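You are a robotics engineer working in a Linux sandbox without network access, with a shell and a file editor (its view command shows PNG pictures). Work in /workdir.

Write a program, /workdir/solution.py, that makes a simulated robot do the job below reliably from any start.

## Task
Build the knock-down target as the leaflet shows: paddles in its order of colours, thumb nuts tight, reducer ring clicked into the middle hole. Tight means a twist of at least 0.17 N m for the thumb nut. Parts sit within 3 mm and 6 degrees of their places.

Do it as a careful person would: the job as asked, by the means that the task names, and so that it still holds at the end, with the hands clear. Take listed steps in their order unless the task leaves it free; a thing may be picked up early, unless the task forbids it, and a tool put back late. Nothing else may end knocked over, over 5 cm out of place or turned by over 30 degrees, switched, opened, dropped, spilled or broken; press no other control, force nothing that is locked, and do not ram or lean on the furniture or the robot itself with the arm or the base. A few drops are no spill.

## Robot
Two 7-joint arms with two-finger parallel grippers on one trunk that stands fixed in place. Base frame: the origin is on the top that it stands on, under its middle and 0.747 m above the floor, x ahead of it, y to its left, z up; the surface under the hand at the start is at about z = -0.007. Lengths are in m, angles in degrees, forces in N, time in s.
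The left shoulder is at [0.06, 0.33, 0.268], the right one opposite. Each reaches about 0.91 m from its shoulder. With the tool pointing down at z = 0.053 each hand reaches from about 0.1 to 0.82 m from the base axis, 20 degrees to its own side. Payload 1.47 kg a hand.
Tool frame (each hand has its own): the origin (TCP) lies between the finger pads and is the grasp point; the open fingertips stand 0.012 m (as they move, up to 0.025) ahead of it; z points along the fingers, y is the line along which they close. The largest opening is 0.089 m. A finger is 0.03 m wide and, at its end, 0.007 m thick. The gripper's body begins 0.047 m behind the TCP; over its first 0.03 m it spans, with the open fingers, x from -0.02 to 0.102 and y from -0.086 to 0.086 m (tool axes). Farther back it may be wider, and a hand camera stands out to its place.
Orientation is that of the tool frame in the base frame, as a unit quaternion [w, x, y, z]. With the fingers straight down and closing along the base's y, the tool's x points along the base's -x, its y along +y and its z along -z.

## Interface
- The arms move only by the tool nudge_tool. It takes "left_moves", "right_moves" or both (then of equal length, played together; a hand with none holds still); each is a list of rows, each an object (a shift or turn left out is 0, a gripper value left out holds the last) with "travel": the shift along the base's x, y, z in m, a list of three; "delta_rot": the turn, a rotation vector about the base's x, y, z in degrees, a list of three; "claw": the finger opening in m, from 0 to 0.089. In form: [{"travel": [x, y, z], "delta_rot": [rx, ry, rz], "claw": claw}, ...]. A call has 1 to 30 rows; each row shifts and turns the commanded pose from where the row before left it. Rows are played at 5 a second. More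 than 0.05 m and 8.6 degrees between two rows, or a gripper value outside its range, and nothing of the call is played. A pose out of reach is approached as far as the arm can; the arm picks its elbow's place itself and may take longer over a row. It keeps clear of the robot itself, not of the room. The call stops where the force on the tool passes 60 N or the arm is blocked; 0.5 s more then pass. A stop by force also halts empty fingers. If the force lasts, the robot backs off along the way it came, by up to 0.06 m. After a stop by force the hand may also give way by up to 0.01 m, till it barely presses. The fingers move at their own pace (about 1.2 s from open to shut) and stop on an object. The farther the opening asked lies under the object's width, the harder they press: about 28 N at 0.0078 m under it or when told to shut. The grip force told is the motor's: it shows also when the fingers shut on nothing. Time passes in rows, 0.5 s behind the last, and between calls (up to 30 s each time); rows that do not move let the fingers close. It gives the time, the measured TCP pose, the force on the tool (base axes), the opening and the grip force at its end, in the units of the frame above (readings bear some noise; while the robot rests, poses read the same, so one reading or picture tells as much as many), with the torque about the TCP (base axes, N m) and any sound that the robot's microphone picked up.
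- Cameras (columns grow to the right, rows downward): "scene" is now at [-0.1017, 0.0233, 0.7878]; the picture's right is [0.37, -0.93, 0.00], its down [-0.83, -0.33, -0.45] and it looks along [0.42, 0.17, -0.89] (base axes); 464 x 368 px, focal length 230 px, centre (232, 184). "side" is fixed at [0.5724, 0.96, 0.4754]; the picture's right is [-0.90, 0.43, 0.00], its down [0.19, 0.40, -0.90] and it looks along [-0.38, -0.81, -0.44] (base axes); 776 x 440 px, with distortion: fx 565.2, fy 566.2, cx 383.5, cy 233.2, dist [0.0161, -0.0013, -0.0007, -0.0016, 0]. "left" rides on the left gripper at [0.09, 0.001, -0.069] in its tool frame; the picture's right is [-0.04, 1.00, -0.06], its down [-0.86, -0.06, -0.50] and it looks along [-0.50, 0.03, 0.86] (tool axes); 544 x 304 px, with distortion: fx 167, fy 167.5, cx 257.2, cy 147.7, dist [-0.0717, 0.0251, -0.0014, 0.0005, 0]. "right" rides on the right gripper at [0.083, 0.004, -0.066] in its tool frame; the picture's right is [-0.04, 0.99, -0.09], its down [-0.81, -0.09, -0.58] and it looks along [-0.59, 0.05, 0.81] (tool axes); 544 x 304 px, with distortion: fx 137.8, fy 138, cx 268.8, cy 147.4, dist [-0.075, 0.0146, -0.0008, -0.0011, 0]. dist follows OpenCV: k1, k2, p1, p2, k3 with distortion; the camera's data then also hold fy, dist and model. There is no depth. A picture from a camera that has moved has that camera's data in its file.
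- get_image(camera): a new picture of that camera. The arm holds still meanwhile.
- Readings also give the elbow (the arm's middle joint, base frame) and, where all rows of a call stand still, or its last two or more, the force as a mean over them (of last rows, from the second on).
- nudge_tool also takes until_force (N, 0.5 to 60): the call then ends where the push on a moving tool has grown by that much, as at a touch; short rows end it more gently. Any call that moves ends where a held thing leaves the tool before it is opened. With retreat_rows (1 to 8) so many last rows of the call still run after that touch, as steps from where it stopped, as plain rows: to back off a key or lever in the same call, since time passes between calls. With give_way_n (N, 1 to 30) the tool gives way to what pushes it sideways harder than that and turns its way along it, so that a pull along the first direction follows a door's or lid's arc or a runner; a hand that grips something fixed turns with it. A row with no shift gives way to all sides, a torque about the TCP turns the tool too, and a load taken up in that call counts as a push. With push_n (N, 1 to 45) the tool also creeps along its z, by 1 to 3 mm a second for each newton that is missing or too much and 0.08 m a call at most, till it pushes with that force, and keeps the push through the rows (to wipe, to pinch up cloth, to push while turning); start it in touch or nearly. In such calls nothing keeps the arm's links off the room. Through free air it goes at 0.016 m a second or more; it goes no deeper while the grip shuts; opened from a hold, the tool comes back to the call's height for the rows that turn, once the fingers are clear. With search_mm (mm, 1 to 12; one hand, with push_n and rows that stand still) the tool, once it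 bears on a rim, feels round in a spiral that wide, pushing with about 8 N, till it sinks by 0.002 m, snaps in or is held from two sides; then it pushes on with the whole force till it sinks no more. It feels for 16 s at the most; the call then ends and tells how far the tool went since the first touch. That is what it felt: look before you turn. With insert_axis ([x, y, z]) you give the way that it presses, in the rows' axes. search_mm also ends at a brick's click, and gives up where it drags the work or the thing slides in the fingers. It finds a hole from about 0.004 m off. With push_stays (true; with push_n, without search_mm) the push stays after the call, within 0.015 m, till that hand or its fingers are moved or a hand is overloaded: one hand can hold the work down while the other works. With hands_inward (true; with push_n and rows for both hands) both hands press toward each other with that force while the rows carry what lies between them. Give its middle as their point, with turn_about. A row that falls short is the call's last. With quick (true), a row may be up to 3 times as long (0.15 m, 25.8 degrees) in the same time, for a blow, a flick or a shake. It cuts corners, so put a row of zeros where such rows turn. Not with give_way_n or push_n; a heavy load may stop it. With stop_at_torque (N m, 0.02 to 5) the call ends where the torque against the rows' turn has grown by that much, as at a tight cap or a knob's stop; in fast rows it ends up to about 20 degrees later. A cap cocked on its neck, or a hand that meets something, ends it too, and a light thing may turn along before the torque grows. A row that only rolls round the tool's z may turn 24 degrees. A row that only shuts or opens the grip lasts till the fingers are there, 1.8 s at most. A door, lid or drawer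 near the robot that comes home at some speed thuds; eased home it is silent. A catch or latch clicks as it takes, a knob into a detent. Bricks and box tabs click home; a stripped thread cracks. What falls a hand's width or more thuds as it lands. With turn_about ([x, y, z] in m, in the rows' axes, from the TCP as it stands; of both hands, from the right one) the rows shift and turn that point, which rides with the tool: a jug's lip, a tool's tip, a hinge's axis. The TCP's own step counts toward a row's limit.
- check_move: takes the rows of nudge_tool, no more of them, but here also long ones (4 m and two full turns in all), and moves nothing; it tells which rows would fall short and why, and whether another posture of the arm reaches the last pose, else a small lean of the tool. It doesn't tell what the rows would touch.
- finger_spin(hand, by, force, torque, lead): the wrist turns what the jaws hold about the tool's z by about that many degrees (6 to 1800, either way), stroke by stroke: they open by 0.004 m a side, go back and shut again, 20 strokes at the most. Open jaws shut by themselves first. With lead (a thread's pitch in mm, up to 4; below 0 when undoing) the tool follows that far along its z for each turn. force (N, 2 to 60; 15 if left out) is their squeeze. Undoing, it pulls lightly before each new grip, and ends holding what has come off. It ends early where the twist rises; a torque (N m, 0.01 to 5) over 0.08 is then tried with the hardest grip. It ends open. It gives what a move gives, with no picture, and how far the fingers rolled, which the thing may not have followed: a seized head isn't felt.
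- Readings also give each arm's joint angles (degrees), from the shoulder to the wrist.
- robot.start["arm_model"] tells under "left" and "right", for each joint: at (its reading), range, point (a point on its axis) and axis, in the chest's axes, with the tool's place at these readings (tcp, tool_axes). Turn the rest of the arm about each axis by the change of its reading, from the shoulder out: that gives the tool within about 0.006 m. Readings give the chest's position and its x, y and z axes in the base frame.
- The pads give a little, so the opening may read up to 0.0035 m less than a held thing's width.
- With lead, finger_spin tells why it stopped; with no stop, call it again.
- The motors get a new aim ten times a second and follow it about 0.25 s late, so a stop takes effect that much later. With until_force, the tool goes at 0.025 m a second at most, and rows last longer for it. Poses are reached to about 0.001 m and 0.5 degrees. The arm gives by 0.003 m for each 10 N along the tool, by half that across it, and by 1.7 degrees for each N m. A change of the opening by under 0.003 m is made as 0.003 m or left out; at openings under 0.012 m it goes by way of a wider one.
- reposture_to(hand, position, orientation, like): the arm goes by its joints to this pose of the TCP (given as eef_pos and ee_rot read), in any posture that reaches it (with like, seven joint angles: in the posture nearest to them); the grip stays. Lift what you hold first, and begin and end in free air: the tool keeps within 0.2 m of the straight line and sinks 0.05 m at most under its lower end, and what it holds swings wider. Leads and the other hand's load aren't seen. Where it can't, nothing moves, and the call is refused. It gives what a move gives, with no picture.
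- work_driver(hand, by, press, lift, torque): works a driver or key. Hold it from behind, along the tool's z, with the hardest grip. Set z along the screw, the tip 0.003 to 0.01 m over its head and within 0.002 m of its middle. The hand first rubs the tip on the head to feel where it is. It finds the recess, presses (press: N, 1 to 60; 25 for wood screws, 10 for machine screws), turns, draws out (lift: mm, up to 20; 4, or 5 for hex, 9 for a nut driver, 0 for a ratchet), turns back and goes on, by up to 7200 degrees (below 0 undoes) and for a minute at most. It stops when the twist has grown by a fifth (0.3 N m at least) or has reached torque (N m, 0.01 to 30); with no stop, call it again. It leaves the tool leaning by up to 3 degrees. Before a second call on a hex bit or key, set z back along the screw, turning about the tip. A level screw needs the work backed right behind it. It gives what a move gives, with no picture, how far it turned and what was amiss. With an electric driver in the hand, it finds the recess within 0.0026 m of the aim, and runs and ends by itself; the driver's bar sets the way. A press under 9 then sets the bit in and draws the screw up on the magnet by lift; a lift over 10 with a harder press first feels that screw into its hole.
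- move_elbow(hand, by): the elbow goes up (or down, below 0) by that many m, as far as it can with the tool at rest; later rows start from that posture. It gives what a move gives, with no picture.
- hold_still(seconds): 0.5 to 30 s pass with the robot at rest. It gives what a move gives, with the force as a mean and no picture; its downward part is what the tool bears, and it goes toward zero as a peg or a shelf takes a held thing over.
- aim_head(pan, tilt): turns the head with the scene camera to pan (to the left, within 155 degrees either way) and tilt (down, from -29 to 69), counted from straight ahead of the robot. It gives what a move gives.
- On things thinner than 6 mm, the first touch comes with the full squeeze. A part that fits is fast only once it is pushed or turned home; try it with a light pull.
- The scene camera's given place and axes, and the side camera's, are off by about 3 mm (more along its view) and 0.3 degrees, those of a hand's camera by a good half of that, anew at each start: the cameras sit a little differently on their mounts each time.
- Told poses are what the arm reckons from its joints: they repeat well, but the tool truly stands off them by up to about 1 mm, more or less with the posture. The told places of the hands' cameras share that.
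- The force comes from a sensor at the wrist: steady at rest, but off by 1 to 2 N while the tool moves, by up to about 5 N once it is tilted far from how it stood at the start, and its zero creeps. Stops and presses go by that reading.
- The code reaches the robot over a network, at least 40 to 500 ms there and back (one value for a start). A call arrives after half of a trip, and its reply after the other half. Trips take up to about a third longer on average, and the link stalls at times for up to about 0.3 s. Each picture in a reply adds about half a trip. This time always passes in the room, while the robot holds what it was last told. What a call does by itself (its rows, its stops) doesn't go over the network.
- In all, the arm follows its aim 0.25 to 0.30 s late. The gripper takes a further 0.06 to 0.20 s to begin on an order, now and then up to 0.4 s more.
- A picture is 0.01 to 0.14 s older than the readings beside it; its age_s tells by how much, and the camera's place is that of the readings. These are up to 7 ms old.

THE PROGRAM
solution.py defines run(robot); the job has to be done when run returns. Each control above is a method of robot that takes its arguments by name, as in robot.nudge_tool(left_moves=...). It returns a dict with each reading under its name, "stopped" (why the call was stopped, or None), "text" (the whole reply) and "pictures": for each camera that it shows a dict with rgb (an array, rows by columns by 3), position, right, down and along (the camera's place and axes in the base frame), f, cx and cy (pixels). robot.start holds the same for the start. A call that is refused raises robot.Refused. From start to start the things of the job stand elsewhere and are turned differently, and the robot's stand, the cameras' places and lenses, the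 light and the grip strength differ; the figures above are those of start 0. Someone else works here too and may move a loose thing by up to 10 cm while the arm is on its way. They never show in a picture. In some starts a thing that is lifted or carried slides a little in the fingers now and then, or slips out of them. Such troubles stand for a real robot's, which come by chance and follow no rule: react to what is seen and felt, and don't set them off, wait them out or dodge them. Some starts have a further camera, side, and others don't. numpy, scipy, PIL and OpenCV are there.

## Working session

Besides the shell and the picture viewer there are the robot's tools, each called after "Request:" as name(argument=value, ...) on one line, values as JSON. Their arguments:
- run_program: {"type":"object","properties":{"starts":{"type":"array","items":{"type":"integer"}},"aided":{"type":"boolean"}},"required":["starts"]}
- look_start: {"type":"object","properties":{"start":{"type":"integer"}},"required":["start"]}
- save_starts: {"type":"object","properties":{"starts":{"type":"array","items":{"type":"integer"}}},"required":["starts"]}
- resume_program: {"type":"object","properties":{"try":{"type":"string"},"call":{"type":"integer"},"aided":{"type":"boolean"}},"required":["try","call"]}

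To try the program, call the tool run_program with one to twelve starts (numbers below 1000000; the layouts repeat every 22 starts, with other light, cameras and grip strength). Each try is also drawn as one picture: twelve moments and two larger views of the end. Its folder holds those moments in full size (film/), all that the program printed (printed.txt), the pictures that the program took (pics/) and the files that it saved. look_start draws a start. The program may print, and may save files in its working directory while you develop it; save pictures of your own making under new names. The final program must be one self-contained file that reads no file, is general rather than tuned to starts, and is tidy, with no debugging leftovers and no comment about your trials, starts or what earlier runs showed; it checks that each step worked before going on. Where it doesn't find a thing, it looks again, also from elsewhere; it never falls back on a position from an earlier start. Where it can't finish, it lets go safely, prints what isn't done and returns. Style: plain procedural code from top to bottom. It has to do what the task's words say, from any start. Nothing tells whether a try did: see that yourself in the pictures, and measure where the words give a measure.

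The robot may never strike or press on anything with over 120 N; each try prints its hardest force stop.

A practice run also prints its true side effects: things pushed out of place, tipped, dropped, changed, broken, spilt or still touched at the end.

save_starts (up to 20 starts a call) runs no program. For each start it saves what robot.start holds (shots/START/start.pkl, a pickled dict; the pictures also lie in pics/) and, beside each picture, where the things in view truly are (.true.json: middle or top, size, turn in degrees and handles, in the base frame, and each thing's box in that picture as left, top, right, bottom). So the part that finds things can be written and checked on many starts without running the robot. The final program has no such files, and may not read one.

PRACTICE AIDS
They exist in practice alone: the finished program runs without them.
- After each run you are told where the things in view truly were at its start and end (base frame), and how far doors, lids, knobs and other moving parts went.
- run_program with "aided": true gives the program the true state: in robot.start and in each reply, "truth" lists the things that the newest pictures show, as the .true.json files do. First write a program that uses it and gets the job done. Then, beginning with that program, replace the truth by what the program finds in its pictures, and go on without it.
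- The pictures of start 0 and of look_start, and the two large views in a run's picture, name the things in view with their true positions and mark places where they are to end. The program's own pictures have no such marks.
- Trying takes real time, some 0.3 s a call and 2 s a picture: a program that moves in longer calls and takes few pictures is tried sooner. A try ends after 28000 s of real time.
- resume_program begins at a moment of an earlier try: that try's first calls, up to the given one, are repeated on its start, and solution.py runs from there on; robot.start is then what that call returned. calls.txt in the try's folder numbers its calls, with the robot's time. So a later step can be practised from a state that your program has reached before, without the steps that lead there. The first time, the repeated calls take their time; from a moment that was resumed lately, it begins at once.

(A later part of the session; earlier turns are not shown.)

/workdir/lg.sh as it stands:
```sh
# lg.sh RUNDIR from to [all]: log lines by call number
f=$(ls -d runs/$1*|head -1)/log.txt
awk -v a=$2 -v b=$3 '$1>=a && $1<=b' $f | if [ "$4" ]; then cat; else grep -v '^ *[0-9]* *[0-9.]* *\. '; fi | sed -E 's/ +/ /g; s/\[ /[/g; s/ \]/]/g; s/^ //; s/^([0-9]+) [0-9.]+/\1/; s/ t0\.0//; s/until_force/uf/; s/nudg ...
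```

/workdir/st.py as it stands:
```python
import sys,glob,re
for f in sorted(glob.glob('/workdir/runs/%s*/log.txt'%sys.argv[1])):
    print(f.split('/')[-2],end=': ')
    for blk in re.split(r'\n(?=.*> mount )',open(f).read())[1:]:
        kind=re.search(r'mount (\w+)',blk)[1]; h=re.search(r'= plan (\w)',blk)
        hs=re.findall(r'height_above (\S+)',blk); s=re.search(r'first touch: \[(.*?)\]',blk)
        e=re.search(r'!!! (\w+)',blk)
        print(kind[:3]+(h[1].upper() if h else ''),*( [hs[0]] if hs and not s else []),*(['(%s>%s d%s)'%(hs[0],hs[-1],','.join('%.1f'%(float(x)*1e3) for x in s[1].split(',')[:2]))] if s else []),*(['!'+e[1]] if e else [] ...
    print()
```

View /workdir/runs/019_start0/film.png

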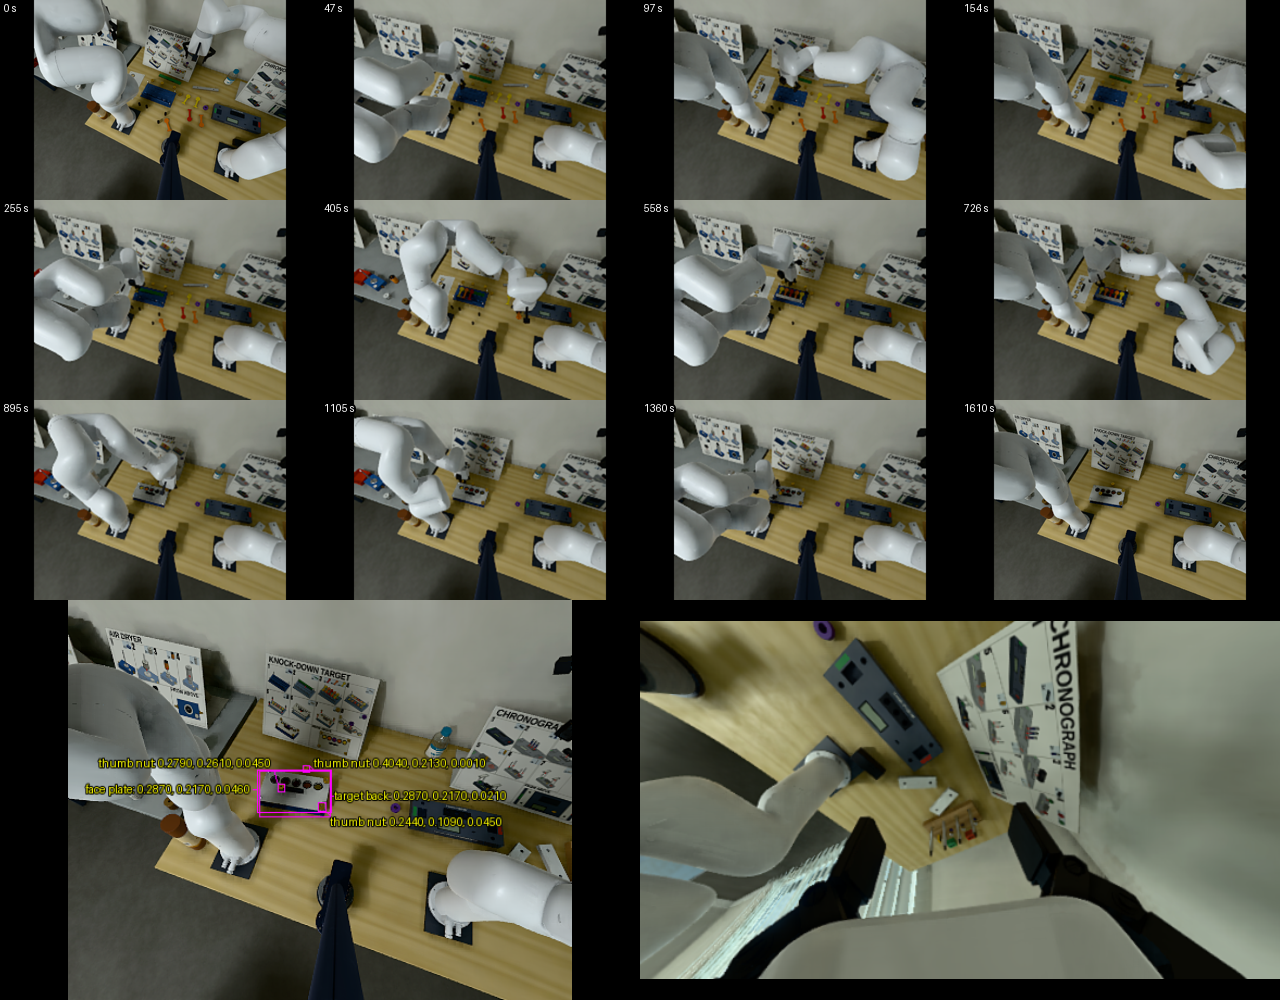

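```bash
cd /workdir
python st.py 019 | cut -c1-170 | head -70; grep -h "heard" runs/01[3-9]*/{log,printed}.txt 2>/dev/null | grep -o "heard.\{0,80\}" | sort | uniq -c
```

```text
019_start0: strR -0.0; padL -0.0; padL (5.3>4.2 d-0.3,-3.3); padL 0.0; padL -0.0; padL -0.0; barL 0.6; spaL 14.7; spaL 14.5; spaR 14.6; spaR 14.6; plaL -0.1; nutL 3.6; nu
019_start2: strL 0.0; padL 0.7; padL -0.3; padL 0.7; padL 0.1; padL 0.2; barL 1.0; spaL 16.4; spaL 15.9; spaR 16.2; spaL 16.3; plaL 0.1; nutL 4.8; nutL 4.9; nutL (12.0>7.
019_start5: strL 0.6; padL !pick; padL -0.1; padL (4.5>3.5 d-1.9,1.0); padL 0.1; padL -0.0; padL -0.0; barL 0.4; spaL 14.9; spaR (34.8>0.1 d0.1,-1.6); spaR 14.6; spaR 14.
019_start7: strL -0.1; padL -0.1; padL 0.1; padL (3.4>-0.2 d-0.8,0.1); padL -0.1; padL -0.1; barL -0.1; spaL (33.3>-0.3 d-0.7,-1.1); spaR 13.6; spaN !mount; spaN !mount; 
      1 heard: snap']
      1 heard: thud stopped in row 25 (left hand): the held thing left the tool; the commande
```

```bash
cd /workdir && W=260 sh lg.sh 019_start5 762 768 all; for r in 0 2 5 7; do grep -A3 '= plan' runs/019_start$r/log.txt | grep -o 'fit \(back\|plate\) sup [0-9.]*' | awk '{printf "%s ", $4}'; echo; done; grep -h -i "spin" runs/01[4-7]*/printed.txt | cut -c1-400 | head
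```

```text
762 . l 1 [410.2 207.2 29.9] y-0.3 t0.2 F [-0.2, -0.3, 0.4] M [0.06, -0.06, -0.01] g 0.0229 21.7 
764 = look #92
764 = fit nut sup 0.90 d [-1.9 0. -0.5] r[0. 0.2 0.] at [408.3 207.3 -0.5] y-0.3 t0.2 TRUE [410. 207.] y-157.0 t0 z[-0.004, 0.011]
764 = seen_in_hand sup 0.90 [-1.9 0. 0.5] r[0. -0.2 -0.] exp [410.2 207.3 0.] y-0.3 t0.1 TRUE [410. 207.] y-157.0 t0 z[-0.004, 0.011]
765 . l 5 [410.3 206.7 115.] y-0.3 t0.2 F [-0.2, -0.5, -0.6] M [0.07, -0.04, -0.01] g 0.0229 21.7 TRUE [410. 207.] y-157.0 t0 z[0.081, 0.096]
765 > carry left
766 . l 6 [287.9 135.1 114.9] y38.5 t0.4 F [-0.1, -0.6, 0.4] M [0.08, -0.03, -0.01] g 0.0141 0.1 TRUE [340. 169.] y-145.0 t49 z[0.023, 0.057] stopped in row 6 (left hand): the held thing left the tool
766 !!! carry the nut slipped out of the fingers
766 > back_off
767 . l 1 [287.9 135. 114.9] y38.6 t0.3 F [-0.3, -0.5, 0.1] M [0.07, -0.06, 0.0] g 0.0218 0.0 
768 . l 2 [288.4 135. 170.4] y38.6 t0.4 F [0.2, -0.6, -0.4] M [0.08, 0.01, 0.0] g 0.0218 0.1 
768 > survey
768 > ready right
768 > park left
0.98 0.90 0.95 0.92 0.91 0.94 0.95 0.96 0.97 0.98 0.99 0.98 0.98 0.97 0.96 0.02 0.00 0.02 0.01 0.02 
0.92 0.96 0.92 0.94 0.96 0.94 0.94 0.94 0.94 0.93 0.97 0.95 0.97 0.98 0.96 0.37 0.39 0.27 0.40 0.35 
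0.93 0.98 0.97 0.94 0.97 0.95 0.92 0.96 0.97 0.93 0.93 0.95 0.96 0.98 0.96 0.86 0.35 0.34 0.35 0.36 0.36 
0.91 0.97 0.98 0.95 0.93 0.98 0.98 0.97 0.95 
spin t 151.5 B [ 55.9 114.3  84.1]  F [-0.2, -0.1, 0.1] M [0.02, -0.03, 0.0] g 0.0392 0.1  ['fingers rolled: 360.0', 'strokes: 3']
spin t 180.0 B [ 55.69 114.01  82.7 ]  F [-0.1, 0.0, -0.1] M [0.0, -0.01, 0.0] g 0.0392 0.0  ['fingers rolled: 360.0', 'strokes: 3']
spin t 209.2 B [ 55.5  114.22  81.4 ]  F [-0.2, -0.4, -0.1] M [0.07, -0.02, 0.0] g 0.0392 0.0  ['fingers rolled: 360.0', 'strokes: 3']
spin t 238.5 B [ 55.2  114.33  79.8 ]  F [0.1, -0.3, 0.0] M [0.04, 0.01, 0.0] g 0.0388 0.1  ['fingers rolled: 360.0', 'strokes: 3']
spin t 267.5 B [ 55.31 114.43  78.8 ]  F [-0.2, -0.2, 0.0] M [0.03, -0.03, 0.0] g 0.0388 0.0  ['fingers rolled: 360.0', 'strokes: 3']
spin t 304.8 B [ 55.72 114.71  77.7 ]  F [0.0, -0.3, 0.1] M [0.04, 0.01, 0.0] g 0.0388 0.1 the twist at the wrist rose to the torque asked for ['fingers rolled: 325.0', 'strokes: 4', 'stopped: the twist at the wrist rose to the torque asked for']
spin t 196.3 B [ 55.21 114.43  81.9 ]  F [-0.2, 0.0, -0.2] M [0.01, -0.03, 0.0] g 0.0392 0.1  ['fingers rolled: 1100.0', 'strokes: 7']
spin t 223.8 B [ 55.39 114.02  81.1 ]  F [-0.1, -0.3, -0.1] M [0.05, -0.01, 0.0] g 0.0392 0.0  ['fingers rolled: 240.0', 'strokes: 3']
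spin t 133.2 B [ 55.28 113.73  84.8 ]  F [-4.7, -4.9, 2.6] M [-0.07, -0.04, 0.01] g 0.026 27.5  []
spin t 141.6 B [ 55.58 113.71  83.6 ]  F [-5.3, -5.4, 1.9] M [-0.11, 0.01, 0.01] g 0.0256 21.8  []
```

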